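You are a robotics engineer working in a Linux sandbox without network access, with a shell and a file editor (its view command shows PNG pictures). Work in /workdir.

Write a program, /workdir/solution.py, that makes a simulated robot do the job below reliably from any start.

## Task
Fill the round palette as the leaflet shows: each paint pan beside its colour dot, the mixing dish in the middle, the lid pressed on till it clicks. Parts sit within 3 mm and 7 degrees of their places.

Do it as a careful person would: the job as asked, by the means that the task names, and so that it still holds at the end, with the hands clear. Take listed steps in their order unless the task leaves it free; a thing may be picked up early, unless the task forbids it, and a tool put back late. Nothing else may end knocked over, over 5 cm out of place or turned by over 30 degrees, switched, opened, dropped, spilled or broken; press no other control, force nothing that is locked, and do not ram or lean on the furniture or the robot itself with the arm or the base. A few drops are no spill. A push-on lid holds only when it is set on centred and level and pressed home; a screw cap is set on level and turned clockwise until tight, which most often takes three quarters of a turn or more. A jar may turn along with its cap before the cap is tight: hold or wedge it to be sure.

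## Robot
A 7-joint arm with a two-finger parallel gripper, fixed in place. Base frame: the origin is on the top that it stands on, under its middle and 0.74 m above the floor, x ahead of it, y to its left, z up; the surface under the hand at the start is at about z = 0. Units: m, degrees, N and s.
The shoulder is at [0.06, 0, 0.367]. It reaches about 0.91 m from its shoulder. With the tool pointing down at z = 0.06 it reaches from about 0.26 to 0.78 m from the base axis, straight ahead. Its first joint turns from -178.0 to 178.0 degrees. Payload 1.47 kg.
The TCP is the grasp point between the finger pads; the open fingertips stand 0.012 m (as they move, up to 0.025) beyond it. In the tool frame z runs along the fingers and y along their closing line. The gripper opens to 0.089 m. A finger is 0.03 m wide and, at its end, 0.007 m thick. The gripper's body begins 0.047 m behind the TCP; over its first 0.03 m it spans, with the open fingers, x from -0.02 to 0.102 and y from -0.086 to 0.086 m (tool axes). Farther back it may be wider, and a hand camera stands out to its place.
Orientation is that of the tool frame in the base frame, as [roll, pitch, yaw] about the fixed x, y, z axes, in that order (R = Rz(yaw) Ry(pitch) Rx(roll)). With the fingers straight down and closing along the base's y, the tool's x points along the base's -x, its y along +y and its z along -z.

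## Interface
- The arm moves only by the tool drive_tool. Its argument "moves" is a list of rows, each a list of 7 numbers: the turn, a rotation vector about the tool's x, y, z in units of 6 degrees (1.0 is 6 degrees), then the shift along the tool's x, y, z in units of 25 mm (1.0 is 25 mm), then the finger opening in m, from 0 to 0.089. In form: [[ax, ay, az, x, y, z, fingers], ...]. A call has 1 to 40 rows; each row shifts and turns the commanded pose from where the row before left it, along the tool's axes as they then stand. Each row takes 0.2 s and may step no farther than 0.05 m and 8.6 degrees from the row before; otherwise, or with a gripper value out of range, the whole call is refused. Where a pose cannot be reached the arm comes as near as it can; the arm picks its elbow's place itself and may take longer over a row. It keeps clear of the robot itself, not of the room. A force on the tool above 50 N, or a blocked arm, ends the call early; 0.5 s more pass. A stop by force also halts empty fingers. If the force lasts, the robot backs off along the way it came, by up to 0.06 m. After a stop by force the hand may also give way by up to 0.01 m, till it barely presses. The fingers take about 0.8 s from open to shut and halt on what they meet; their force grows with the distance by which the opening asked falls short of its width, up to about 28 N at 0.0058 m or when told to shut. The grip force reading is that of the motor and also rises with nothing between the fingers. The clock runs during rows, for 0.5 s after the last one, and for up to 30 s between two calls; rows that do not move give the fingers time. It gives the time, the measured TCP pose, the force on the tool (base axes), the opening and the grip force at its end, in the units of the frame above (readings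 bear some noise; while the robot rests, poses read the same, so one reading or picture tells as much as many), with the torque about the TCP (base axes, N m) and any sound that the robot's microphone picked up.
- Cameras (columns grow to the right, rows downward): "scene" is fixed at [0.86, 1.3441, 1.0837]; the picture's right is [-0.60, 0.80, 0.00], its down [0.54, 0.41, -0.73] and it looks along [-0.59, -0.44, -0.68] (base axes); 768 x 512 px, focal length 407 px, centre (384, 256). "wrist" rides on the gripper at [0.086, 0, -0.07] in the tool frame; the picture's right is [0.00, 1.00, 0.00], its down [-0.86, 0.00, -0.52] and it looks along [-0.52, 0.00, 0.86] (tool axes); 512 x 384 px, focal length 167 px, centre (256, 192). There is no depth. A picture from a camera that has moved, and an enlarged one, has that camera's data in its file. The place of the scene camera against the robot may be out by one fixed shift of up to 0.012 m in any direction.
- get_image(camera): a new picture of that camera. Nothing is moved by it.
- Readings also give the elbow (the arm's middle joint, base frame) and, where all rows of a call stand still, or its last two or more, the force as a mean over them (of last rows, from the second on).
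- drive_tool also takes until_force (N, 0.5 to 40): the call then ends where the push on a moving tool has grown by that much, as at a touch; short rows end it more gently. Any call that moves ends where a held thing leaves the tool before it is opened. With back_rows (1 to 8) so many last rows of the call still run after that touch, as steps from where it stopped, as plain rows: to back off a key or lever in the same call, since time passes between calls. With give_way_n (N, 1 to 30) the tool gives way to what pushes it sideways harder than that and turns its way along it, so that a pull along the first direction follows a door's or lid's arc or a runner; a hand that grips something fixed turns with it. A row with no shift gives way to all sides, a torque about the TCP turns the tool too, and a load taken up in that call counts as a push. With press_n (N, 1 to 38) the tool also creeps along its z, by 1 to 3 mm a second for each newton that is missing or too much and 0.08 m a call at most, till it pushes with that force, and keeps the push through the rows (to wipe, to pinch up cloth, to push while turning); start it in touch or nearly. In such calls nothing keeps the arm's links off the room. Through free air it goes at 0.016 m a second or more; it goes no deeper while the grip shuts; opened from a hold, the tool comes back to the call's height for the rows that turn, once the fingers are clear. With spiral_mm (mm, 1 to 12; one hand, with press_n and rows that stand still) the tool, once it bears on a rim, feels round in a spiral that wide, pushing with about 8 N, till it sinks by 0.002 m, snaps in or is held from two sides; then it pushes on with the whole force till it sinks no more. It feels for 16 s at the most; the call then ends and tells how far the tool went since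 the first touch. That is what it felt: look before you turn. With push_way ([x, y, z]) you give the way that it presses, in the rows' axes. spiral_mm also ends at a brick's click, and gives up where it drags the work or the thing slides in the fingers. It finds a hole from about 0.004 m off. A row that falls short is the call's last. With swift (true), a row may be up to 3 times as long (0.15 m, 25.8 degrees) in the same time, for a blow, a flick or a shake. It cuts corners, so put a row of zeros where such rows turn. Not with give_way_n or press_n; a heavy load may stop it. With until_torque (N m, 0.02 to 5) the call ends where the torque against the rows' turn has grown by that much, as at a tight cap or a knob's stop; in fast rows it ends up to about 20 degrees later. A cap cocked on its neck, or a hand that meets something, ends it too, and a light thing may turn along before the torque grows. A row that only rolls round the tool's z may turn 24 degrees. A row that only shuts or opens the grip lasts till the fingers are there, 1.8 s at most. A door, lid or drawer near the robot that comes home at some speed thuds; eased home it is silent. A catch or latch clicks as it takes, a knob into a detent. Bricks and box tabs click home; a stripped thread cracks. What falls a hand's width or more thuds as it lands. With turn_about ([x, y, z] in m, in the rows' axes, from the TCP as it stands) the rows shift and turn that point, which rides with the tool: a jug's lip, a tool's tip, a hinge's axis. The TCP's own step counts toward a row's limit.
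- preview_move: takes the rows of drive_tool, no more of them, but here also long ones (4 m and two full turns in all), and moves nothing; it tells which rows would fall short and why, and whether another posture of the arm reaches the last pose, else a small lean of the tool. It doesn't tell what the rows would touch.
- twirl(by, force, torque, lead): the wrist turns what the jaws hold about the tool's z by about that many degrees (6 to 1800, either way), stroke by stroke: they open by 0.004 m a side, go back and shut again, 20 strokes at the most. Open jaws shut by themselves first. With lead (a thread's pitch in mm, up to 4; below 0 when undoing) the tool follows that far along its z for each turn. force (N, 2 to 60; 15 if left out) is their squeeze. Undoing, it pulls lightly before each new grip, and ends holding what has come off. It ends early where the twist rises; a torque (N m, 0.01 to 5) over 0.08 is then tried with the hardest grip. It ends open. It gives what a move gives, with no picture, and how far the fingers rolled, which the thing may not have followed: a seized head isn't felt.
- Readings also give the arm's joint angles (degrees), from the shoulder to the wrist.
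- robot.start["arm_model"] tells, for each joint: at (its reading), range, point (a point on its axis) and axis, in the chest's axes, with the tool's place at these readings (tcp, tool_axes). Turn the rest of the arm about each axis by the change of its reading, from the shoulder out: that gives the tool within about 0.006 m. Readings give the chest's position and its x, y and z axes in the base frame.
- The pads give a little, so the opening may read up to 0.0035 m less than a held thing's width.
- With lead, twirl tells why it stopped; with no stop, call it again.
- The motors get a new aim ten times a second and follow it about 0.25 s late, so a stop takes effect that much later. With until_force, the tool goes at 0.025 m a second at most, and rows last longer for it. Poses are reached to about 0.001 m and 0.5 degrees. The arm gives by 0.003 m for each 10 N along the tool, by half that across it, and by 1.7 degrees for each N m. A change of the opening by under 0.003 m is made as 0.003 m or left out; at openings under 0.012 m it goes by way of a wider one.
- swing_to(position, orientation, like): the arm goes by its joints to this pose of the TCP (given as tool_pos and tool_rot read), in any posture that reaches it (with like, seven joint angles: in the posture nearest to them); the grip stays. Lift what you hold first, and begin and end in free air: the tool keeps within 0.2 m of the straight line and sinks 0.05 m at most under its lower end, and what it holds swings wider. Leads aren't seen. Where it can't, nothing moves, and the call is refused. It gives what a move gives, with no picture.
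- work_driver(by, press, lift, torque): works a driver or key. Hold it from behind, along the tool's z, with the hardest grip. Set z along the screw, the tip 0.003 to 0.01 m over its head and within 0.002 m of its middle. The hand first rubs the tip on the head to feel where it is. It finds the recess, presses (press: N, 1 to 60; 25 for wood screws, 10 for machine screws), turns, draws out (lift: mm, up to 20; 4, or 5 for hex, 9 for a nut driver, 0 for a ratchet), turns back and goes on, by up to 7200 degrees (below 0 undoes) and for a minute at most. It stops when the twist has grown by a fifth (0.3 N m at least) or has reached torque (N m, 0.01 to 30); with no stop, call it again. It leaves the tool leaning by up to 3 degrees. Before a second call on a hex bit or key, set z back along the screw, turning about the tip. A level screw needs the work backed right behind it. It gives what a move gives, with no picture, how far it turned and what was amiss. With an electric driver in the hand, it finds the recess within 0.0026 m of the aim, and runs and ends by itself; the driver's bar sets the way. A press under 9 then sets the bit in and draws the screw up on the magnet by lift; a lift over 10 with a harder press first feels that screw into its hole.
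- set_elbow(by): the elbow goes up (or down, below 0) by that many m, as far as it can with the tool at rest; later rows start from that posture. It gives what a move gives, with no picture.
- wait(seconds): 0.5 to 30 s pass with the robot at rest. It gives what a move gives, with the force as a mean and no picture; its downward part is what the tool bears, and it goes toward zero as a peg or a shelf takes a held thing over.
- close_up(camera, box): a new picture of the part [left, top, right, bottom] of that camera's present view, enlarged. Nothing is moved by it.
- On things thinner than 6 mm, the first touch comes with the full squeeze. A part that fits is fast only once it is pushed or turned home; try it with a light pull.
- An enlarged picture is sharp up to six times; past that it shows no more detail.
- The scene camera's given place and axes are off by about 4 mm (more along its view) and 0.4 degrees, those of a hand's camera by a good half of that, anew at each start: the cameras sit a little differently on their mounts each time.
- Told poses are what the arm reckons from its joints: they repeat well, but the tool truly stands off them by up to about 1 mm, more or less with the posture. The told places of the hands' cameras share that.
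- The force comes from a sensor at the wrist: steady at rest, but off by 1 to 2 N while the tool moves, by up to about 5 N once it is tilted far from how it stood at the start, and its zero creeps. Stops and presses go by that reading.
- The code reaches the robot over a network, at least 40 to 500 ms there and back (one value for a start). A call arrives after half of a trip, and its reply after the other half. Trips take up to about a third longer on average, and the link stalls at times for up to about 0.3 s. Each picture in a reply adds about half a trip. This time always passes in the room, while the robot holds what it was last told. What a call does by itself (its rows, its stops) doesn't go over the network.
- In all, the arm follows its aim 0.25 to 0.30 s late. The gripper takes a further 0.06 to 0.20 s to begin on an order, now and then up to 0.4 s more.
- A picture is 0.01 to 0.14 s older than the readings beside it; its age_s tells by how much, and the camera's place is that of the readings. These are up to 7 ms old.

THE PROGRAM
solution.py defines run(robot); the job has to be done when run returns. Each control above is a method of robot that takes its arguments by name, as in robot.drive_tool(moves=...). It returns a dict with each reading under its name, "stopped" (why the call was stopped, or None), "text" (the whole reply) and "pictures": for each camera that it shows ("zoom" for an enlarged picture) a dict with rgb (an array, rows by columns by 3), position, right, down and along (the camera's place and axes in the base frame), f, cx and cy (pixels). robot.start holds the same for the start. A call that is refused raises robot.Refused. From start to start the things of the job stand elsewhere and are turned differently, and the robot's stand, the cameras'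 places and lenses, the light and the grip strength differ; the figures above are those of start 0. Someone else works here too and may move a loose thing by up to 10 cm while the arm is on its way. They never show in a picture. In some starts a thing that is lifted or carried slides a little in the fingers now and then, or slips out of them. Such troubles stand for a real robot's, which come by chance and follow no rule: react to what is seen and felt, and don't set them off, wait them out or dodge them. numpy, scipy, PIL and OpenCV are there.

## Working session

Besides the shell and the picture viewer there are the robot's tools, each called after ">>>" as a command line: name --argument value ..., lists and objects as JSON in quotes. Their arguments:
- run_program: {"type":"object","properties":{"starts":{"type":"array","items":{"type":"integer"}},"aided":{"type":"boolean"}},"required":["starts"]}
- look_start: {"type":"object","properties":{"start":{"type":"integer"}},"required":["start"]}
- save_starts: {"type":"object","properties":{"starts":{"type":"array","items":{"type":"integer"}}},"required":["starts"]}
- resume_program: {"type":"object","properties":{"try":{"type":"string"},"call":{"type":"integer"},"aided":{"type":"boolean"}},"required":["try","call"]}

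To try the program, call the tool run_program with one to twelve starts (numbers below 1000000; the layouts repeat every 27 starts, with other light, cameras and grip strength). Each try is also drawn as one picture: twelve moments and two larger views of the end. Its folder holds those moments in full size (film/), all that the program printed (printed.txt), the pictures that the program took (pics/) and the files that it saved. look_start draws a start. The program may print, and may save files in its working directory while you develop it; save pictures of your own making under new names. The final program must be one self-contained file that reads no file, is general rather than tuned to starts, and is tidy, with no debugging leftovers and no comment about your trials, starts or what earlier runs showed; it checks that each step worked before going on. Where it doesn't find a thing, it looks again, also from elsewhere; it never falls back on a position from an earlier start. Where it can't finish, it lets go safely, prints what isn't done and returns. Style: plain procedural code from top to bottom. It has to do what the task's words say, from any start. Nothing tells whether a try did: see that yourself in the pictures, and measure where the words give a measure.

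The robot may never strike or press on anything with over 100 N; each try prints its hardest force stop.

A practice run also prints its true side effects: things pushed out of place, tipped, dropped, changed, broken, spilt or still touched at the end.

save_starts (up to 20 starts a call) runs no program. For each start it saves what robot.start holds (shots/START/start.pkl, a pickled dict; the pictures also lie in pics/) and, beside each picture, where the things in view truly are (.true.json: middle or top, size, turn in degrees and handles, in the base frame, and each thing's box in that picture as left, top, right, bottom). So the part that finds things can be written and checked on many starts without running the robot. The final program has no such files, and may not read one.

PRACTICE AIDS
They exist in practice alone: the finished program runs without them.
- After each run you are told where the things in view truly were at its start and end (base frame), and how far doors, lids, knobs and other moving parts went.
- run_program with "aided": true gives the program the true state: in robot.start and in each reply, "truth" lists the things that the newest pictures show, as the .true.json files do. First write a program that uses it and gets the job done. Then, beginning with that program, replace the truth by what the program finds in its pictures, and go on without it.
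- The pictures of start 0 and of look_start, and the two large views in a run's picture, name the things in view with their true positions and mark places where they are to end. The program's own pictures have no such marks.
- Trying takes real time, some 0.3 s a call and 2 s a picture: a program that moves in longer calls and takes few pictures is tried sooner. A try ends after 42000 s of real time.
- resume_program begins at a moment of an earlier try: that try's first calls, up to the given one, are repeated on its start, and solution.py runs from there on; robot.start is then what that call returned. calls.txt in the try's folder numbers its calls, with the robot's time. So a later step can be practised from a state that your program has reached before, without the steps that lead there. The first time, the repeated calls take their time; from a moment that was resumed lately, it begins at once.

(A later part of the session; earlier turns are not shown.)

```bash
cd /workdir && cat src/c_pics.py src/d_pal.py
```

```text
# ---------------------------------------------------------------- pictures

def read_picture(raw):
    axes = np.array([raw["right"], raw["down"], raw["along"]]).T
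    told = shift(*raw["position"])
    told[:3, :3] = Rotation.from_matrix(axes).as_matrix()
    return SimpleNamespace(rgb=raw["rgb"], told=told, f=raw["f"], tool=arm.pose, opening=arm.reply["opening"],
                           centre=np.array([raw["cx"], raw["cy"]]) - 0.5, size=np.array(raw["rgb"].shape[1::-1]))


def camera(picture):
    return picture.told @ arm.camera_error


def project(picture, points, eye=None):
    eye = camera(picture) if eye is None else eye
    local = (points - place(eye)) @ eye[:3, :3]
    return picture.centre + picture.f * local[..., :2] / np.maximum(local[..., 2:], 1e-3)


def rays(picture, pixels):
    flat = (pixels - picture.centre) / picture.f
    return unit(np.concatenate([flat, np.ones(flat.shape[:-1] + (1,))], -1)) @ camera(picture)[:3, :3].T


def on_plane(picture, pixels, pose):
    """Where the rays through pixels meet the x-y plane of a pose."""
    eye, ray = place(camera(picture)), rays(picture, pixels)
    return eye + ray * (((place(pose) - eye) @ pose[:3, 2]) / (ray @ pose[:3, 2]))[..., None]


def colours_at(picture, points):
    """The picture's colours at a two-dimensional array of points."""
    pixels = project(picture, points).astype(np.float32)
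    return cv2.remap(picture.rgb.astype(np.float32), pixels, None, cv2.INTER_LINEAR, borderMode=cv2.BORDER_REPLICATE)


def ground_grid(middle, half, step, height):
    offsets = np.arange(-half, half + step / 2, step)
    return np.stack(np.broadcast_arrays(middle[0] + offsets[None], middle[1] + offsets[:, None], height), -1)


def in_frame(picture, points, border=2):
    """Whether points lie in the picture and are not hidden by the hand."""
    pixels = project(picture, points)
    inside = ((pixels >= border) & (pixels < picture.size - 1 - border)).all(-1)
    half, tip = picture.opening / 2, fingertip(picture.opening)
    hand = np.zeros(picture.size[::-1], np.uint8)
    solids = [([-0.022, 0.028], [-0.051, 0.051], [-0.048, -0.06])]
    for side in (-1, 1):
        solids += [([-FINGER_HALF, FINGER_HALF], [side * half, side * (half + 0.009)], [-0.02, tip]),
                   ([-0.012, 0.012], [side * half, side * (half + 0.05)], [-0.06, -0.02]),
                   ([-0.01, 0.01], [side * half, side * (half + 0.015)], [-0.02, tip - 0.01])]
    for solid in solids:
        corners = project(picture, carry_over(picture.tool, np.stack(combinations(*solid), 1)))
        cv2.fillConvexPoly(hand, cv2.convexHull(np.clip(corners, -3e4, 3e4).astype(np.int32)), 1)
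    u, v = np.moveaxis(np.clip(pixels, 0, picture.size - 1).astype(int), -1, 0)
    return inside & (hand[v, u] == 0)


def in_sight(eyes, points):
    """Whether the robot's stand and the leaflet leave the lines from eyes to points free."""
    share = np.linspace(0.03, 0.8, 24)[:, None]
    line = points[..., None, :] + share * (eyes - points)[..., None, :]
    gap = stand_gap(line) if world.leaflet is None else np.minimum(stand_gap(line), leaflet_gap(line))
    return gap.min(-1) > 0


def snap(points=None):
    """A picture from the hand's camera, enlarged to the points if there are any."""
    if points is None:
        return read_picture(arm.robot.get_image(camera="wrist")["pictures"]["wrist"])
    size = arm.lens.size
    pixels = np.clip(project(arm.lens, points.reshape(-1, 3), arm.pose @ arm.mount), 0, size)
    low, high = pixels.min(0), pixels.max(0)
    half = size / 2 * np.clip(((high - low) / size).max(), 1 / 6, 1)
    middle = np.clip((low + high) / 2, half, size - half)
    box = np.clip(np.r_[middle - half, middle + half], 0, np.r_[size, size])
    return read_picture(arm.robot.close_up(camera="wrist", box=box.tolist())["pictures"]["zoom"])


def snap_around(point, radius):
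    return snap(point + ring(12) * radius)


def look_at(target, distance, radius, unlike=(), slant=0.0):
    """Bring the camera to see the target, at about that slant and otherwise than the unlike pictures do."""
    yaw, pitch, lean, far = combinations(np.arange(0, 360, 20) * DEG, np.array([0, 15, 30, 45, 60]) * DEG,
                                         np.array([0, 15, 30]) * DEG, [distance, distance * 1.3, distance * 1.7])
    poses = downward(yaw, pitch)
    back = (poses @ turn("y", -lean))[:, :3, 2] * -1
    eyes = target + back * far[:, None]
    poses[:, :3, 3] = eyes - poses[:, :3, :3] @ place(arm.mount)
    q, cost = inverse(poses)
    cost = (cost + 6 * (np.arccos(back[:, 2]) - slant) ** 2 + 3 * (far / distance - 1) + 0.3 * length(q - arm.q)
            + 4 * np.maximum(lean + np.arctan(0.7 * radius / far) - 42 * DEG, 0))
    for picture in unlike:
        apart = np.arccos(np.clip(back @ unit(place(picture.told) - target), -1, 1))
        cost += 10 * np.maximum(25 * DEG - apart, 0)
        cost += 1.5 * np.maximum(70 * DEG - np.abs(wrap(yaw - heading(picture.tool))), 0)
    cost += 8 * (~in_sight(eyes[:, None], target + ring(6) * 0.025)).mean(1)
    cost[arm_clearance(q) < 0.012] = np.inf
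    for best in np.argsort(cost)[:8]:
        if np.isfinite(cost[best]):
            try:
                swing(poses[best])
            except Trouble:
                continue
            return snap_around(target, radius)
    raise Trouble("the camera cannot get a view")


# ---------------------------------------------------------------- the palette and the leaflet

DOTS = ring(12) * [1, -1, 1] * DOT_RING
POCKETS = turn("z", -np.arange(12) * 30 * DEG) @ shift(POCKET_RING) @ turn("z", -90 * DEG)


def colour_distance(a, b):
    """Between colours given against white; hue counts for more than brightness."""
    def features(colour):
        colour = np.asarray(colour) + 0.08
        mean = colour.mean(-1, keepdims=True)
        return np.concatenate([colour / mean, 0.7 * np.log(mean)], -1)
    return length(features(a) - features(b))


def dot_colours(picture, palette):
    dots = carry_over(palette, DOTS)
    paint = np.median(colours_at(picture, dots[:, None] + ring(8) * 0.4 * DOT_RADIUS), 1)
    blank = colours_at(picture, carry_over(palette @ turn("z", np.array([-10, -8, 8, 10]) * DEG), DOTS))
    return paint / (np.median(blank, 0) + 1)


def spot_palette(picture):
    """The palette's rough pose from its ring of coloured dots, or None."""
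    step = 2 * MM
    grid = ground_grid(place(picture.told), 0.7, step, DOT_HEIGHT)
    darkest = np.log(colours_at(picture, grid).min(2) + 20)
    around = cv2.morphologyEx(darkest, cv2.MORPH_CLOSE, cv2.getStructuringElement(cv2.MORPH_ELLIPSE, (11, 11)))
    dotted = np.minimum(around - darkest, 0.5) * in_frame(picture, grid)
    dotted = cv2.GaussianBlur(dotted.astype(np.float32), (0, 0), 1.5)
    angles = np.arange(0, 30, 2) * DEG
    margin = int(DOT_RING / step) + 1
    side = len(grid) - 2 * margin
    scores = np.zeros((len(angles), side, side), np.float32)
    for score, angle in zip(scores, angles):
        for offset, weight in ((0, 1), (15 * DEG, -1)):
            for u, v, _ in np.rint(carry_over(turn("z", angle + offset), DOTS) / step).astype(int) + margin:
                score += weight * dotted[v:v + side, u:u + side]
    k, v, u = np.unravel_index(scores.argmax(), scores.shape)
    if scores.max() < 1.5:
        return None
    rough = shift(*grid[v + margin, u + margin]) @ turn("z", angles[k])
    colours, seen = dot_colours(picture, rough), in_frame(picture, carry_over(rough, DOTS))
    misfit = [np.minimum(colour_distance(np.roll(colours, -k, 0), list(PAINTS.values())), 1)[np.roll(seen, -k)].mean()
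              for k in range(12)]
    if min(misfit) > 0.6:
        return None
    return rough @ turn("z", -np.argmin(misfit) * 30 * DEG)


def find_dots(picture, palette, reach=8 * MM):
    """The numbers of the dots that show whole near their expected places, and their middles in pixels."""
    step = 0.4 * MM
    numbers, pixels = [], []
    dots = carry_over(palette, DOTS)
    whole = in_frame(picture, dots[:, None] + ring(8) * DOT_RADIUS * 1.1).all(1)
    offsets = ground_grid([0, 0], DOT_RADIUS + 3 * MM, step, 0.0)
    disc = (length(offsets) < DOT_RADIUS) * 2.0 - (length(offsets) < DOT_RADIUS + 3 * MM)
    for number in np.flatnonzero(whole):
        grid = ground_grid(dots[number], DOT_RADIUS + 3 * MM + reach, step, dots[number, 2])
        darkest = np.log(colours_at(picture, grid).min(2) + 20)
        match = cv2.matchTemplate(darkest, -disc.astype(np.float32), cv2.TM_CCOEFF_NORMED)
        v, u = np.unravel_index(match.argmax(), match.shape)
        middle = grid[v + len(disc) // 2, u + len(disc) // 2]
        if match.max() < 0.5:
            continue
        outward = ring(24)
        edge = middle + outward * DOT_RADIUS
        sight = place(picture.told) - edge
        free = length((edge + sight * WALL_TOP / sight[:, 2:] - place(palette))[:, :2]) > RING_RADIUS + MM
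        if free.sum() < 16:
            continue
        offset, strength = edges_along(picture, edge[free], outward[free], 1.5 * MM)
        circle = least_squares(lambda x: outward[free, :2] @ x[:2] + x[2] - offset / MM, np.zeros(3),
                               loss="cauchy", f_scale=0.15)
        if (np.abs(circle.fun) < 0.35).mean() > 0.75 and abs(circle.x[2]) < 0.7 and np.median(strength) > 0.06:
            numbers.append(number)
            pixels.append(project(picture, middle + np.r_[circle.x[:2], 0] * MM))
    return np.array(numbers, int), np.array(pixels).reshape(-1, 2)


def edges_along(picture, points, ways, reach):
    """How far along each way the picture brightens most steeply, and by how much (as a share)."""
    step = 0.15 * MM
    pixel = length(points.mean(0) - place(picture.told)) / picture.f
    blur = max(0.25 * MM, 0.7 * pixel)
    spare = int(3 * blur / step)
    offsets = np.arange(-int(reach / step) - spare, int(reach / step) + spare + 1) * step
    darkest = colours_at(picture, points[:, None] + offsets[:, None] * ways[:, None]).min(2)
    slope = gaussian_filter1d(darkest, blur / step, axis=1, order=1)[:, spare:-spare] * 2.5 * blur / step
    each, best = np.arange(len(points)), np.clip(slope.argmax(1), 1, slope.shape[1] - 2)
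    before, peak, after = (slope[each, best + k] for k in (-1, 0, 1))
    fine = np.clip((before - after) / (2 * np.minimum(before - 2 * peak + after, -1e-6)), -1, 1)
    return offsets[best + spare] + fine * step, peak / (darkest[each, best + spare] + 20)


def fit_palette(sightings, palette, calibrate=False):
    """The palette's pose that fits the dots in (picture, numbers, pixels); also the camera's true seat if asked."""
    if calibrate:
        palette = shift(z=DOT_HEIGHT - place(palette)[2]) @ palette

    def misfit(x):
        pose = palette @ nudge([x[0], x[1], x[3] if calibrate else 0, 0, 0, x[2]])
        error = nudge(x[4:]) if calibrate else arm.camera_error
        parts = [(project(picture, carry_over(pose, DOTS[numbers]), picture.told @ error) - pixels).ravel()
                 * length(place(picture.told) - place(pose)) / picture.f / MM for picture, numbers, pixels in sightings]
        return np.concatenate(parts + [x[3:4] / (2 * MM), x[4:7] / (5 * MM), x[7:] / (0.6 * DEG)])

    fit = least_squares(misfit, np.zeros(10 if calibrate else 3), x_scale=MM, loss="soft_l1", f_scale=0.3)
    if calibrate:
        arm.camera_error = nudge(fit.x[4:])
    x = fit.x
    return palette @ nudge([x[0], x[1], x[3] if calibrate else 0, 0, 0, x[2]]), np.percentile(np.abs(fit.fun), 80) * MM


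def measure_leaflet(pictures):
    """The leaflet's sloping face from print that shows in two pictures, or None."""
    sift = cv2.SIFT_create(contrastThreshold=0.02)
    found = [sift.detectAndCompute(cv2.cvtColor(picture.rgb, cv2.COLOR_RGB2GRAY), None) for picture in pictures]
    if min(len(keys) for keys, _ in found) < 20:
        return None
    pairs = [best for best, second in cv2.BFMatcher().knnMatch(found[0][1], found[1][1], k=2)
             if best.distance < 0.85 * second.distance]
    pixels = [np.array([found[0][0][pair.queryIdx].pt for pair in pairs]).reshape(-1, 2),
              np.array([found[1][0][pair.trainIdx].pt for pair in pairs]).reshape(-1, 2)]
    a, b = (rays(picture, spots) for picture, spots in zip(pictures, pixels))
    base, normal = place(camera(pictures[1])) - place(camera(pictures[0])), np.cross(a, b)
    points = place(camera(pictures[0])) + a * ((np.cross(base, b) * normal).sum(1) / length(normal) ** 2)[:, None]
    points = points[(length(project(pictures[1], points) - pixels[1]) < 1.5) & (stand_gap(points) > 0.05)
                    & (np.abs(points[:, 2] - 0.15) < 0.13) & (length(points - place(world.palette)) < 0.6)]
    if len(points) < 25:
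        return None
    trios = points[np.random.default_rng(0).integers(len(points), size=(500, 3))]
    normals = unit(np.cross(trios[:, 1] - trios[:, 0], trios[:, 2] - trios[:, 0]) + 1e-12)
    close = np.abs(((points[:, None] - trios[:, 0]) * normals).sum(2)) < 5 * MM
    points = points[close[:, (close.sum(0) * (np.abs(normals[:, 2]) < 0.9)).argmax()]]
    if len(points) < 25:
        return None
    normal = np.linalg.svd(points - points.mean(0), full_matrices=False)[2][2]
    normal *= np.sign(normal[2])
    slope = np.arccos(normal[2])
    pose = shift(*points.mean(0)[:2], 0) @ turn("z", np.arctan2(normal[0], -normal[1]))
    left, right = np.percentile(carry_over(np.linalg.inv(pose), points)[:, 0], [0.5, 99.5])
    pose = pose @ shift((left + right) / 2, -points[:, 2].mean() / np.tan(slope))
    half_width = (right - left) / 2 + max(0.42 - (right - left), 0.02)
    return SimpleNamespace(pose=pose, slope=slope, half_width=half_width, depth=TALLEST / np.tan(slope))
```

```bash
cd /workdir && cat src/e_parts.py src/f_know.py
```

```text
# ---------------------------------------------------------------- pans, dish and lid in pictures

def outline_seen(kind, pose, eye, pixel=0.0):
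    """The edges of a part that show from the eye, in its frame, and the ways in which they brighten."""
    if kind == "pan":
        return pan_outline(PAN_RIM + pixel / 2, 12, 2 * MM)  # blur widens the thin white rim
    if kind == "dish":
        return ring(48) * DISH_RADIUS, -ring(48)
    outward = np.vstack([ring(32), ring(48)])
    radius, top, foot = np.repeat([[KNOB_RADIUS, 0, KNOB_HEIGHT - MM], [LID_RADIUS, KNOB_HEIGHT, HEIGHT["lid"] - MM]],
                                  [32, 48], axis=0).T
    facing = outward @ carry_over(np.linalg.inv(pose), eye[None])[0] > radius
    return outward * radius[:, None] - np.outer(np.where(facing, foot, top), UP), outward


def edge_misfit(pose, view):
    """How far the edges found in a picture lie from the part's own, in its plane."""
    to_part = np.linalg.inv(pose)
    eye, ray = carry_over(to_part, view.eye[None])[0], view.rays @ to_part[:3, :3].T
    hit = eye + ray * ((view.points[:, 2] - eye[2]) / ray[:, 2])[:, None]
    if view.kind == "pan":
        return ((hit - view.points) * view.ways).sum(1)
    return length(hit[:, :2]) - length(view.points[:, :2])


def fit_views(views, guess, expected=None, trust=None):
    """The pose that fits edges from one or more pictures, drawn towards the expected pose as far as that is trusted."""
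    if expected is None:
        expected, trust = level(guess), [1, 1, 20 * MM, 20 * DEG, 20 * DEG, 10]

    def misfit(x):
        pose, spread = guess @ nudge(x[:6]), x[6:]
        edges = np.concatenate([edge_misfit(pose, view) / view.noise - blur for view, blur in zip(views, spread)])
        return np.r_[np.sign(edges) * np.sqrt(np.log1p(edges ** 2)), difference(expected, pose) / trust, spread / 0.4]

    fit = least_squares(misfit, np.zeros(6 + len(views)), x_scale=[MM] * 3 + [DEG] * 3 + [1] * len(views),
                        ftol=1e-4, max_nfev=25)
    return guess @ nudge(fit.x[:6]), fit.cost


def track(kind, picture, guess, reach=3 * MM, expected=None, trust=None):
    """Fit a part's edges in one picture from a guess. The view's support is the share of them that agree."""
    eye, pose = place(camera(picture)), guess
    pixel = length(eye - place(guess)) / picture.f
    noise = 0.1 * MM + 0.25 * pixel
    for span in (reach, max(reach / 2, 1.2 * MM), 1.0 * MM):
        points, ways = outline_seen(kind, pose, eye, pixel)
        spots, directions = carry_over(pose, points), ways @ pose[:3, :3].T
        shown = in_frame(picture, spots)
        if shown.mean() < 0.5:
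            return None
        offset, strength = edges_along(picture, spots, directions, span)
        sharp = shown & (strength > 0.03)
        if sharp.sum() < 12:
            return None
        pixels = project(picture, spots + directions * offset[:, None])[sharp]
        view = SimpleNamespace(kind=kind, picture=picture, eye=eye, rays=rays(picture, pixels), points=points[sharp],
                               ways=ways[sharp], noise=max(noise, span / 6))
        pose = fit_views([view], pose, expected, trust)[0]
    view.pose = pose
    view.support = (np.abs(edge_misfit(pose, view)) < 2 * noise).sum() / max(shown.sum(), 0.8 * len(shown))
    view.colour = colour_of(kind, picture, pose)
    return view


def colour_of(kind, picture, pose):
    """A pan's paint against its white rim; the dish or the lid's knob against what surrounds it."""
    def sample(points):
        return colours_at(picture, carry_over(pose, points)[None])[0]

    if kind == "pan":
        inside = np.median(sample(np.vstack([pan_outline(inset * MM, 8)[0] for inset in (4, 6)])), 0)
        rim = np.array([sample(pan_outline(inset * PAN_RIM, 8, 3 * MM)[0]) for inset in (0.3, 0.5, 0.7)]).max(0)
        return inside / (np.percentile(rim, 70, axis=0) + 1)
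    radius = DISH_RADIUS if kind == "dish" else KNOB_RADIUS
    inside = np.median(sample(np.vstack([ring(16) * radius * share for share in (0.3, 0.6, 0.85)])), 0)
    return inside / (np.median(sample(ring(24) * (radius + 8 * MM)), 0) + 1)


def rounded_profile(polygon):
    """A polygon's middle, the matrix that undoes its stretch, and its radii all round once that is undone."""
    m = cv2.moments((polygon / MM).astype(np.float32))
    middle = np.array([m["m10"], m["m01"]]) / m["m00"] * MM
    values, vectors = np.linalg.eigh(np.array([[m["mu20"], m["mu11"]], [m["mu11"], m["mu02"]]]) / m["m00"] * MM * MM)
    undo = vectors / (2 * np.sqrt(np.maximum(values, 1e-12))) @ vectors.T
    flat = (polygon - middle) @ undo
    radii = np.interp(np.arange(72) * 5 * DEG, np.arctan2(flat[:, 1], flat[:, 0]), length(flat), period=2 * np.pi)
    return middle, undo, radii


def spot_parts(picture, kinds=("pan", "dish", "lid"), floor=BOARD_TOP):
    """Views of everything in a picture that has the outline of a part and stands about as high as floor."""
    image = cv2.GaussianBlur(picture.rgb.astype(np.float32), (0, 0), 0.8)
    darkest, redness = image.min(2), (image[..., 0] + 10) / (image[..., 1] + 10)
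    masks = [darkest > limit for limit in np.geomspace(20, 245, 30)] + [redness > limit for limit in (1.3, 1.45, 1.6)]
    shapes = {"pan": pan_outline(PAN_RIM, 30, 0.7 * MM)[0], "dish": ring(72) * DISH_RADIUS, "lid": ring(72) * KNOB_RADIUS}
    models = {kind: rounded_profile(shapes[kind][:, :2]) for kind in kinds}
    guesses = []
    for mask in masks:
        for contour in cv2.findContours(mask.astype(np.uint8), cv2.RETR_LIST, cv2.CHAIN_APPROX_NONE)[0]:
            if not 30 < len(contour) < 1500 or cv2.contourArea(contour) < 0.6 * cv2.contourArea(cv2.convexHull(contour)):
                continue
            hull = cv2.convexHull(contour)[:, 0].astype(float)
            hull = np.linspace(hull, np.roll(hull, -1, 0), 8, endpoint=False).transpose(1, 0, 2).reshape(-1, 2)
            if cv2.contourArea(contour) < 80 or rays(picture, hull)[:, 2].max() > -0.3:
                continue
            for kind in kinds:
                guesses += match_outline(kind, models[kind], picture, hull, floor)
    views, tried = [], []
    for _, kind, guess, outline in sorted(guesses, key=lambda entry: entry[0]):
        if (sum(other == kind and length(place(guess) - spot) < 12 * MM for other, spot in tried) >= 2
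                or any(view.kind == kind and length(place(guess) - place(view.pose)) < 15 * MM for view in views)):
            continue
        tried.append((kind, place(guess)))
        view = track(kind, picture, guess if kind == "lid" else fit_views([outline], guess)[0])
        if believable(view, floor):
            views.append(view)
    return views


def match_outline(kind, model, picture, pixels, floor):
    """If a blob could be that kind of part, seen aslant: [(how badly it fits, kind, level pose, outline)]."""
    top = floor + HEIGHT[kind] - (KNOB_HEIGHT / 2 if kind == "lid" else 0)
    middle, undo, radii = rounded_profile(on_plane(picture, pixels, shift(z=top))[:, :2])
    misfit = (radii[(np.arange(72)[:, None] + np.arange(72)) % 72] - model[2]).std(1)
    stretch = np.linalg.inv(undo) @ turn("z", misfit.argmin() * 5 * DEG)[:2, :2] @ model[1]
    left, scales, right = np.linalg.svd(stretch)
    if misfit.min() > 0.045 or not (0.82 < scales[0] < (1.9 if kind == "lid" else 1.35) and 0.5 < scales[1] < 1.25):
        return []
    spin, eye = left @ right, place(camera(picture))
    pose = shift(*(middle - stretch @ model[0]), floor + HEIGHT[kind]) @ turn("z", np.arctan2(spin[1, 0], spin[0, 0]))
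    points, ways = outline_seen(kind, pose, eye)
    seen = np.c_[(points[:, :2] - model[0]) @ stretch.T + middle, np.full(len(points), top)]
    outline = SimpleNamespace(kind=kind, eye=eye, rays=unit(seen - eye), points=points, ways=ways, noise=2 * MM)
    return [(misfit.min() + 0.1 * abs(np.log(scales[0])), kind, pose, outline)]


def believable(view, floor=BOARD_TOP):
    if view is None or tilt(view.pose) > 50 * DEG or not -0.025 < place(view.pose)[2] - HEIGHT[view.kind] - floor < 0.05:
        return False
    if view.kind == "pan":
        return view.support > 0.8 and paint_misfit(view).min() < 0.7 and not is_empty_pocket(view)
    if view.kind == "dish":
        return view.support > 0.7 and view.colour.min() > 1.05
    return view.support > 0.55 and view.colour[0] > 1.2 * view.colour[1]


def paint_misfit(view):
    return colour_distance(view.colour, world.dot_colours)


def is_empty_pocket(view):
    """An empty pocket looks like a grey pan, but larger."""
    if np.ptp(view.colour) > 0.15 or view.colour.min() < 0.35:
        return False
    walls = world.palette @ shift(z=WALL_TOP)
    corners = project(view.picture, carry_over(view.pose, pan_outline(PAN_RIM, 2)[0]))
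    corners = on_plane(view.picture, corners, walls)
    pockets = carry_over(walls @ POCKETS, pan_outline(-0.5 * MM, 2)[0])
    return length(pockets - corners).max(1).min() < 3.5 * MM


# ---------------------------------------------------------------- keeping track of the parts

GROUND = ground_grid([0.06, 0.0], 0.9, 0.02, BOARD_TOP).reshape(-1, 3)
GROUND = GROUND[(length(GROUND - [0.06, 0.0, 0.0]) < 0.9) & (length(GROUND) > 0.14)]


def remember(part, view):
    """Take a new view of a part that is not held, together with the earlier ones if it has not moved since."""
    views = [old for old in part.views if length(place(old.pose) - place(view.pose)) < 0.02][-2:] + [view]
    while True:
        pose = min((fit_views(views, each.pose) for each in views), key=lambda fit: fit[1])[0]
        if len(views) == 1 or all(np.percentile(np.abs(edge_misfit(pose, each)), 65) < 0.5 * MM + 2 * each.noise
                                  for each in views):
            break
        views = views[1:]
    floors = np.array([0.0, BOARD_TOP]) + HEIGHT[part.kind]
    top = floors[np.abs(floors - place(pose)[2]).argmin()]
    on_palette = length((place(pose) - place(world.palette))[:2]) < PALETTE_RADIUS
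    if tilt(pose) < 6 * DEG and abs(top - place(pose)[2]) < 4 * MM and not on_palette:
        flat = shift(z=top - place(pose)[2]) @ level(pose)
        pose = fit_views(views, flat, flat, [1, 1, 0.3 * MM, 0.1 * DEG, 0.1 * DEG, 10])[0]
    part.pose, part.views, part.last_seen = pose, views, place(pose)


def forget(part):
    part.pose, part.views, part.seated = None, [], False


def register(picture):
    """Note the loose parts and the bare stretches of board that a picture shows. Returns the parts' names."""
    views = spot_parts(picture)
    pans = [view for view in views if view.kind == "pan"]
    misfit = np.array([paint_misfit(view) for view in pans]).reshape(-1, len(PAINTS))
    named = {list(PAINTS)[k]: pans[i] for i, k in zip(*linear_sum_assignment(misfit))
             if misfit[i, k] < misfit[i].min() + 0.15}
    for view in sorted(views, key=lambda view: view.support):
        if view.kind != "pan":
            named[view.kind] = view
    for name, view in named.items():
        part = world.parts[name]
        if not part.seated and part is not arm.load:
            remember(part, view)

    cells = np.flatnonzero(length(GROUND - place(world.palette)) < 0.4)
    patches = GROUND[cells, None] + np.vstack([ring(6) * 0.012, ring(16) * 0.03])
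    colours = colours_at(picture, patches) + 5
    hue = length(unit(colours) - unit(world.board_colour + 5)).max(1)
    shown = in_frame(picture, patches).all(1) & in_sight(place(picture.told), GROUND[cells])
    world.bare[cells[shown]] = ((hue < 0.07) & (colours.sum(2).min(1) > 0.5 * colours.sum(2).max(1)))[shown]
    return set(named)


def observe(part, picture):
    """Bring a part's pose up to date from a picture of its place. Tells whether the part shows in it."""
    view = track(part.kind, picture, part.pose)
    if believable(view) and (part.kind != "pan" or list(PAINTS)[paint_misfit(view).argmin()] == part.name):
        remember(part, view)
        return True
    return not part.seated and part.name in register(picture)


def search(parts, near):
    """Look over the table, outwards from a point, until all these parts are found."""
    tops = GROUND + UP * HEIGHT["pan"]
    distance = length(GROUND - near)
    earlier = []
    for slant in (0, 30 * DEG):
        unseen = (distance < 0.65) & (leaflet_gap(tops) > 0.01) & (stand_gap(tops) > 0.01)
        for _ in range(30):
            if all(part.pose is not None for part in parts):
                return
            if not unseen.any():
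                break
            cells = np.flatnonzero(unseen)
            cells = cells[np.argsort(distance[cells])][:400]
            covered = length(GROUND[cells, None] - GROUND[cells]) < 0.12
            middle = cells[(covered @ np.exp(-distance[cells] / 0.1)).argmax()]
            unseen[length(GROUND - GROUND[middle]) < 0.03] = False
            try:
                picture = look_at(tops[middle], 0.3, 0.17, [old for old, spot in earlier
                                                            if length(spot - tops[middle]) < 0.1], slant)
            except Trouble:
                unseen[length(GROUND - GROUND[middle]) < 0.1] = False
                continue
            earlier.append((picture, tops[middle]))
            register(picture)
            cells = np.flatnonzero(unseen & (length(tops - place(picture.told)) < 0.48))
            patches = tops[cells, None] + ring(6) * 0.028
            unseen[cells[(in_frame(picture, patches) & in_sight(place(picture.told), patches)).all(1)]] = False
    missing = [part.name for part in parts if part.pose is None]
    if missing:
        raise Trouble(f"not found: {', '.join(missing)}")
```

```bash
cd /workdir && cat src/f_plan.py src/g_setup.py mk.sh devwrap.py dev.py ex.py
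```

```text
# ---------------------------------------------------------------- choosing a grip and a way

# Finger openings: to come down round a part, what it measures, and to let go of it.
APPROACH = {"pan": 0.047, "dish": 0.066, "lid": 0.040}
WIDTH = {"pan": 0.036, "dish": 0.053, "lid": 0.024}
RELEASE = {"pan": 0.042, "dish": 0.059, "lid": 0.034}
STAND_OFF = 0.09
HOVER = 0.029  # a carried part's foot above the dots: clear of everything that is in the palette


def grips_for(kind):
    """Tool poses in a part's frame, how much each is disliked, and whether it can take the part into the palette."""
    pitches = {25: 0, 35: 0.15, 15: 0.2, 0: 0.4, 45: 0.5, 55: 1.0, -25: 1.0, -35: 1.2, -45: 1.5}
    if kind == "pan":
        stances = [(shift(x) @ turn("z", flip), 100 * abs(x), True) for x in (0, -3 * MM, 3 * MM) for flip in (0, np.pi)]
        stances += [(turn("z", side * (90 * DEG - PAN_TAPER)) @ shift(9 * MM, side * 4 * MM) @ turn("z", flip), 0.3, False)
                    for side in (-1, 1) for flip in (0, np.pi)]
    else:
        stances = [(turn("z", yaw * DEG), 0, True) for yaw in range(0, 360, 15)]
    if kind == "lid":
        pitches = {0: 0, 15: 0.3, 25: 0.6, 35: 1.0, -15: 1.0, -25: 1.5}
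    depth = {"pan": 9 * MM, "dish": 10 * MM, "lid": 13 * MM}[kind]
    grips, dislike, fitting = [], [], []
    for pitch, cost in pitches.items():
        # The finger's lowest corner goes to the depth, with the part of the pad that bears centred on the part.
        lean, side = abs(pitch) * DEG, np.copysign(1, pitch)
        bearing = min(depth / max(np.tan(lean), 1e-6), 2 * FINGER_HALF * np.cos(lean)) - depth * np.tan(lean)
        grip = (shift(-side * bearing / 2, 0, -depth) @ downward(0.0, pitch * DEG)
                @ shift(side * FINGER_HALF, 0, -fingertip(WIDTH[kind])))
        for stance, extra, fits in stances:
            grips.append(stance @ grip)
            dislike.append(cost + extra)
            fitting.append(fits and pitch >= 0)
    return np.array(grips), np.array(dislike), np.array(fitting)


def stance_cost(poses, away, opening, skip):
    """How awkward or crowded it is for the hand to come to each pose from a shift away (inf: it cannot)."""
    total = np.zeros(len(poses))
    for share in (0, 1, 0.15, 0.4):
        left = np.flatnonzero(np.isfinite(total))
        moved = (shift(*np.transpose(share * away)) @ poses)[left]
        gap = clearance(moved, hand_shape(opening, fine=share < 0.3), skip)
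        crowding = np.where(gap < 0, np.inf, np.maximum(1 - gap / (5 * MM), 0) ** 2)
        total[left] += crowding + (inverse(moved)[1] / 2 if share in (0, 1) else 0)
    return total


def seats(part):
    """Where a part belongs; for the round ones, turned every way."""
    top = world.palette @ shift(z=SEATED_TOP[part.kind])
    if part.kind == "pan":
        return (top @ POCKETS[list(PAINTS).index(part.name)])[None]
    return top @ turn("z", np.arange(0, 360, 15) * DEG)


def seating_cost(part, tools):
    return stance_cost(tools, UP * (HOVER + 0.01), RELEASE[part.kind], [part.name])


def parking_places(part):
    """Poses on the bare board from which a part can be taken into the palette, and what that will cost."""
    radius = LID_RADIUS if part.kind == "lid" else DISH_RADIUS
    spots = GROUND[world.bare]
    spots = spots[np.abs(length(spots - [*SHOULDER[:2], 0]) - 0.43) < 0.22]
    room = room_gap(spots + UP * 0.015, [part.name]) - radius
    worth = (np.minimum(room, 0.045) - 0.1 * np.abs(length(spots - [*SHOULDER[:2], 0]) - 0.42)
             - 0.03 * length(spots - part.last_seen))
    worth[room < 0.012] = -np.inf
    grips, dislike, fitting = grips_for(part.kind)
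    grips, dislike = grips[fitting], dislike[fitting]
    onward = np.zeros(len(grips)) if part.kind != "pan" else seating_cost(part, seats(part)[0] @ grips)
    best = np.argsort(dislike + onward)[:4]
    places, costs = [], []
    while len(places) < 4 and np.isfinite(worth).any():
        spot = spots[worth.argmax()]
        worth[length(spots - spot) < 0.07] = -np.inf
        poses = shift(*spot[:2], BOARD_TOP + HEIGHT[part.kind]) @ turn("z", np.arange(0, 360, 30) * DEG)
        cost = stance_cost((poses[:, None] @ grips[best]).reshape(-1, 4, 4), UP * STAND_OFF, APPROACH[part.kind], [part.name])
        places.append(poses)
        costs.append((cost.reshape(len(poses), -1) + (dislike + onward)[best]).min(1) + 0.2 * len(places))
    return np.reshape(places, (-1, 4, 4)), np.ravel(costs)


def route(part, grip, start, goal):
    """Tool poses that carry a part, as low as is safe, from a lifted pose to above a goal; or None."""
    hover = hovering(part, goal)
    a, b = place(start), place(hover)
    spin = wrap(heading(hover) - heading(start))
    aside = np.cross(UP, unit(b - a + 1e-9))
    share = np.linspace(0, 1, 25)[:, None]
    lean = Rotation.from_matrix(level(start)[:3, :3].T @ start[:3, :3]).as_rotvec()
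    hand = hand_shape(WIDTH[part.kind])
    best, best_cost = None, np.inf
    for rise in (0, 0.02, 0.06):
        for bulge, (begin, end), whole in ((bulge, window, whole) for bulge in (0, 0.06, -0.06, 0.14, -0.14)
                                           for window in ((0, 1), (0.5, 1), (0, 0.5)) for whole in (0, 1)):
            progress = np.clip((share[:, 0] - begin) / (end - begin), 0, 1)
            points = a + share * (b - a) + 4 * share * (1 - share) * bulge * aside
            points[1:-1, 2] = b[2] + rise
            poses = shift(*points.T) @ turn("z", heading(start) + progress * (spin - whole * np.copysign(2 * np.pi, spin)))
            poses[:, :3, :3] = poses[:, :3, :3] @ Rotation.from_rotvec(np.outer(1 - progress, lean)).as_matrix()
            q, cost = inverse(poses @ grip)
            steps = np.abs(np.diff(q, axis=0))
            total = cost.max() + 0.1 * steps.sum() + 2 * abs(bulge)
            if total >= best_cost or steps[:, 6].max() > 75 * DEG or steps[:, [1, 3, 4, 5]].max() > 50 * DEG:
                continue
            gaps = clearance(poses @ grip, hand, [part.name])
            if (gaps.min() > min(gaps[0], gaps[-1], 6 * MM) - MM
                    and clearance(poses[1:], part_shape(part.kind), [part.name]).min() > 6 * MM):
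                best, best_cost = poses @ grip, total
        if best is not None:
            return best
    return None


def hovering(part, goal):
    return shift(*place(goal)[:2], place(world.palette)[2] + HOVER + HEIGHT[part.kind]) @ turn("z", heading(goal))


def deliveries(part, grip, start, fits, parking):
    """Ways on for a part in that grip, the best first: (cost, goal, whether that is its seat, tool poses)."""
    goals, costs = (seats(part), np.zeros(len(seats(part)))) if fits else parking
    costs = costs + seating_cost(part, goals @ grip) + 0.15 * np.abs(wrap(heading(goals) - heading(start)))
    for k in np.argsort(costs)[:4]:
        if np.isfinite(costs[k]):
            way = route(part, grip, start, goals[k])
            if way is not None:
                yield SimpleNamespace(cost=costs[k], goal=goals[k], fits=fits, way=way)


def plan_fetch(part):
    """How to take a part: straight into the palette if a grip allows it, else to where it can be gripped anew."""
    grips, dislike, fitting = grips_for(part.kind)
    tools = part.pose @ grips
    rise = place(hovering(part, part.pose))[2] - place(part.pose)[2]
    options = []
    for extra, away in ((0, np.tile(UP, (len(tools), 1))), (0.3, -tools[:, :3, 2])):
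        cost = dislike + extra + stance_cost(tools, away * STAND_OFF, APPROACH[part.kind], [part.name])
        for failed in part.failed_grips:
            alike = length(tools[:, :3, 2] - failed[:3, 2]) + length(tools[:, :3, 1] - failed[:3, 1])
            cost += 3 * np.maximum(1 - alike / 0.35, 0) * (length(place(tools) - place(failed)) < 0.04)
        lift = away * np.clip(rise / np.maximum(away[:, 2:], 0.1), 0.01, STAND_OFF)
        for share in (0.2, 0.4, 0.7) if extra else ():
            lifted = shift(*(share * lift).T) @ part.pose
            cost[clearance(lifted, part_shape(part.kind), [part.name], floor=-1) < 2 * MM] = np.inf
        options += [(cost[k], k, away[k], lift[k]) for k in np.flatnonzero(np.isfinite(cost))]

    onward = np.zeros(len(grips)) if part.kind != "pan" else seating_cost(part, seats(part)[0] @ grips)
    ranked = [(cost + onward[k], True, k, *rest) for cost, k, *rest in options if fitting[k] and np.isfinite(onward[k])]
    ranked += [(cost + 5, False, k, *rest) for cost, k, *rest in options]
    parking = None
    for cost, fits, k, away, lift in sorted(ranked, key=lambda option: option[0])[:25]:
        if not fits and parking is None:
            parking = parking_places(part)
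        for delivery in deliveries(part, grips[k], shift(*lift) @ part.pose, fits, parking):
            return SimpleNamespace(cost=cost, grip=grips[k], away=away, lift=lift, fitting=fitting[k], delivery=delivery)
    raise Trouble(f"there is no way to take the {part.name}")


# ---------------------------------------------------------------- first look round

def wake(robot):
    arm.robot, arm.sounds, arm.load = robot, "", None
    note(robot.start)
    arm.aim, arm.opening, arm.camera_error = arm.pose, WIDE_OPEN, np.eye(4)
    arm.lens = read_picture(robot.start["pictures"]["wrist"])
    arm.mount = np.linalg.inv(arm.pose) @ arm.lens.told
    world.palette = world.leaflet = None
    world.parts = {name: SimpleNamespace(name=name, kind="pan" if name in PAINTS else name, pose=None, views=[],
                                         last_seen=None, seated=False, failed_grips=[])
                   for name in [*PAINTS, "dish", "lid"]}
    world.bare = np.zeros(len(GROUND), bool)


def overview(bearing, pitch=20 * DEG, aside=0.0):
    """A wide picture from above everything that stands on the table."""
    swing(shift(*SHOULDER[:2], TALLEST + 0.08) @ turn("z", bearing) @ shift(0.33 + 0.25 * np.sin(pitch), aside) @ downward(0.0, pitch))
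    return snap()


def find_palette_and_leaflet():
    drive(shift(z=max(TALLEST + 0.08 - place(arm.pose)[2], 0)) @ arm.pose)
    glimpse = spot_palette(arm.lens)
    bearings = [] if glimpse is None else [np.arctan2(*(place(glimpse) - SHOULDER)[1::-1])]
    for bearing in bearings + [0.0, -50 * DEG, 50 * DEG, -100 * DEG, 100 * DEG, -150 * DEG]:
        world.palette = spot_palette(overview(bearing))
        if world.palette is not None:
            break
    else:
        raise Trouble("the palette is nowhere to be seen")
    bearing = np.arctan2(*(place(world.palette) - SHOULDER)[1::-1])
    for swerve, pitch in ((0, 30), (-30, 35), (30, 35), (0, 50)):
        pair = [overview(bearing + swerve * DEG, pitch * DEG, aside) for aside in (-0.05, 0.05)]
        world.leaflet = measure_leaflet(pair)
        if world.leaflet is not None:
            return
    raise Trouble("the leaflet is nowhere to be seen")


def calibrate_camera():
    """Find how the hand's camera truly sits, and the palette's exact pose, from several views of the dots."""
    sightings = []
    for distance, slant in ((0.30, 0), (0.20, 30), (0.20, 30), (0.28, 35), (0.17, 10), (0.20, 35), (0.24, 20), (0.18, 0)):
        picture = look_at(place(world.palette), distance, 0.12, [seen[0] for seen in sightings], slant * DEG)
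        numbers, pixels = find_dots(picture, world.palette)
        if len(numbers) < 6:
            palette = spot_palette(snap())
            if palette is not None and length(place(palette) - place(world.palette)) > 6 * MM:
                world.palette, sightings = palette, []
            continue
        sightings.append((picture, numbers, pixels))
        world.palette, misfit = fit_palette(sightings, world.palette, calibrate=True)
        if len(sightings) >= 5 and misfit < 0.6 * MM:
            world.dot_colours = np.median([dot_colours(seen[0], world.palette) for seen in sightings], 0)
            surroundings = carry_over(world.palette, ring(24) * (PALETTE_RADIUS + 0.02))[None]
            world.board_colour = np.median([colours_at(seen[0], surroundings)[0] for seen in sightings], (0, 1))
            return
    raise Trouble("the palette's dots cannot be measured")
#!/bin/bash
# mk.sh final | dev | <probe file>
cd /workdir
if [ "$1" = final ]; then cat src/*.py > solution.py
elif [ "$1" = dev ]; then cat src/*.py devwrap.py > solution.py
else cat src/*.py $1 devwrap.py > solution.py; fi
python3 -m py_compile solution.py && wc -l solution.py


import pickle as _pickle, traceback as _tb, time as _time
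np.set_printoptions(precision=4,suppress=True,linewidth=170)
_LOG=[];_TRUTH={}
def tag(t): _LOG[-1]['tag']=t
class _Proxy:
    def __init__(s,robot):
        s._r=robot;s.start=robot.start;s.Refused=robot.Refused;s._keep('start',{},robot.start)
    def _keep(s,name,kw,r):
        for t in r.get('truth',[]): _TRUTH[t['name']]=t
        e=dict(name=name,kw=kw,r={k:v for k,v in r.items() if k not in('pictures','truth')},T=dict(_TRUTH),tag='',pics={})
        for c,p in r.get('pictures',{}).items():
            e['pics'][c]={**p,'rgb':cv2.imencode('.png',p['rgb'])[1]}
        if e['pics'] and name!='start':
            e['state']=_pickle.dumps(dict(pose=arm.pose,opening=arm.reply['opening'],err=arm.camera_error,world=world))
        _LOG.append(e)
    def __getattr__(s,name):
        f=getattr(s._r,name)
        def call(**kw):
            try: r=f(**kw)
            except s.Refused as e:
                _LOG.append(dict(name=name,kw=kw,refused=str(e),pics={},tag=''));print('REFUSED',name,e);raise
            s._keep(name,kw,r);return r
        return call
_run=run
def run(robot):
    t=_time.time()
    try: _run(_Proxy(robot))
    except Exception: print(_tb.format_exc())
    finally:
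        _pickle.dump(_LOG,open('log.pkl','wb'))
        print('calls',len(_LOG),'pics',sum(bool(e['pics']) for e in _LOG),'robot time',arm.reply['time'],'real',round(_time.time()-t))
import pickle,time,json,sys,glob
def boot(parts='abcdefgh'):
    g={}
    src=''.join(open(f).read() for f in sorted(glob.glob('/workdir/src/*.py')) if f.split('/')[-1][0] in parts)
    exec(compile(src,'sol','exec'),g)
    g['np'].set_printoptions(precision=4,suppress=True,linewidth=190)
    g['arm'].camera_error=g['np'].eye(4);g['world'].palette=None;g['world'].leaflet=None;g['world'].parts={};g['arm'].sounds='';g['arm'].load=None
    return g
def truth_of(s):
    T={}
    for c in('scene','wrist'):
        for t in json.load(open(f'/workdir/shots/{s}/pics/000_{c}.true.json'))['things']: T[t['name']]=t
    return T
import cv2,numpy as np
from mont import mont
def calls(run): return pickle.load(open(glob.glob(f'/workdir/runs/{run}*/log.pkl')[0],'rb'))
def pictures(g,run):
    "pictures of a run; each has .tag .T(truth) .state .i"
    out=[]
    for i,e in enumerate(calls(run)):
        if 'state' not in e: continue
        st=pickle.loads(e['state']);raw=dict(list(e['pics'].values())[0]);raw['rgb']=cv2.imdecode(raw['rgb'],1)
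        g['arm'].pose=st['pose'];g['arm'].reply={'opening':st['opening']}
        p=g['read_picture'](raw);p.tag=e['tag'];p.T=e['T'];p.state=st;p.i=i;out.append(p)
    return out
def restore(g,p):
    st=pickle.loads(pickle.dumps(p.state))
    g['arm'].camera_error=st['err'];g['world'].__dict__.update(st['world'].__dict__);g['arm'].pose=st['pose']
def bgr(p): return np.ascontiguousarray(p.rgb[...,::-1])
def label(im,t): cv2.putText(im,t,(4,16),0,.55,(0,0,0),3);cv2.putText(im,t,(4,16),0,.55,(0,255,255),1);return im


def run(robot):
    wake(robot)
    find_palette_and_leaflet()
    calibrate_camera()
    print('pal',place(world.palette),heading(world.palette)/DEG,_TRUTH['round palette']['centre'],'cam',difference(np.eye(4),arm.camera_error)*1000)
    B=level(world.palette)@turn('z',-90*DEG)
    for x,y in((0.25,0.03),(0.2,-0.11),(-0.25,-0.1),(-0.25,0.06),(-0.42,0)):
        try: look_at(place(B@shift(x,y,0.0)),0.3,0.17);tag('tile')
        except Trouble as e: print(x,y,e)
    rng=np.random.default_rng(int(robot.start['tool_pos'][0]*1e4)%1000)
    pans=[n for n in _TRUTH if 'pan' in n]
    names=['mixing dish','clear palette lid']+[n for n in pans if _TRUTH[n]['tilt']][:2]+list(rng.choice(pans,3,replace=False))
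    for n in names:
        t=_TRUTH[n];c=np.array(t['centre'])+[0,0,t['size'][2]/2];seen=[]
        for k in range(2):
            try: seen.append(look_at(c,0.2 if 'lid' in n else 0.15,0.11 if 'lid' in n else 0.04,seen,25*DEG));tag('near '+n)
            except Trouble as e: print(n,e)
```

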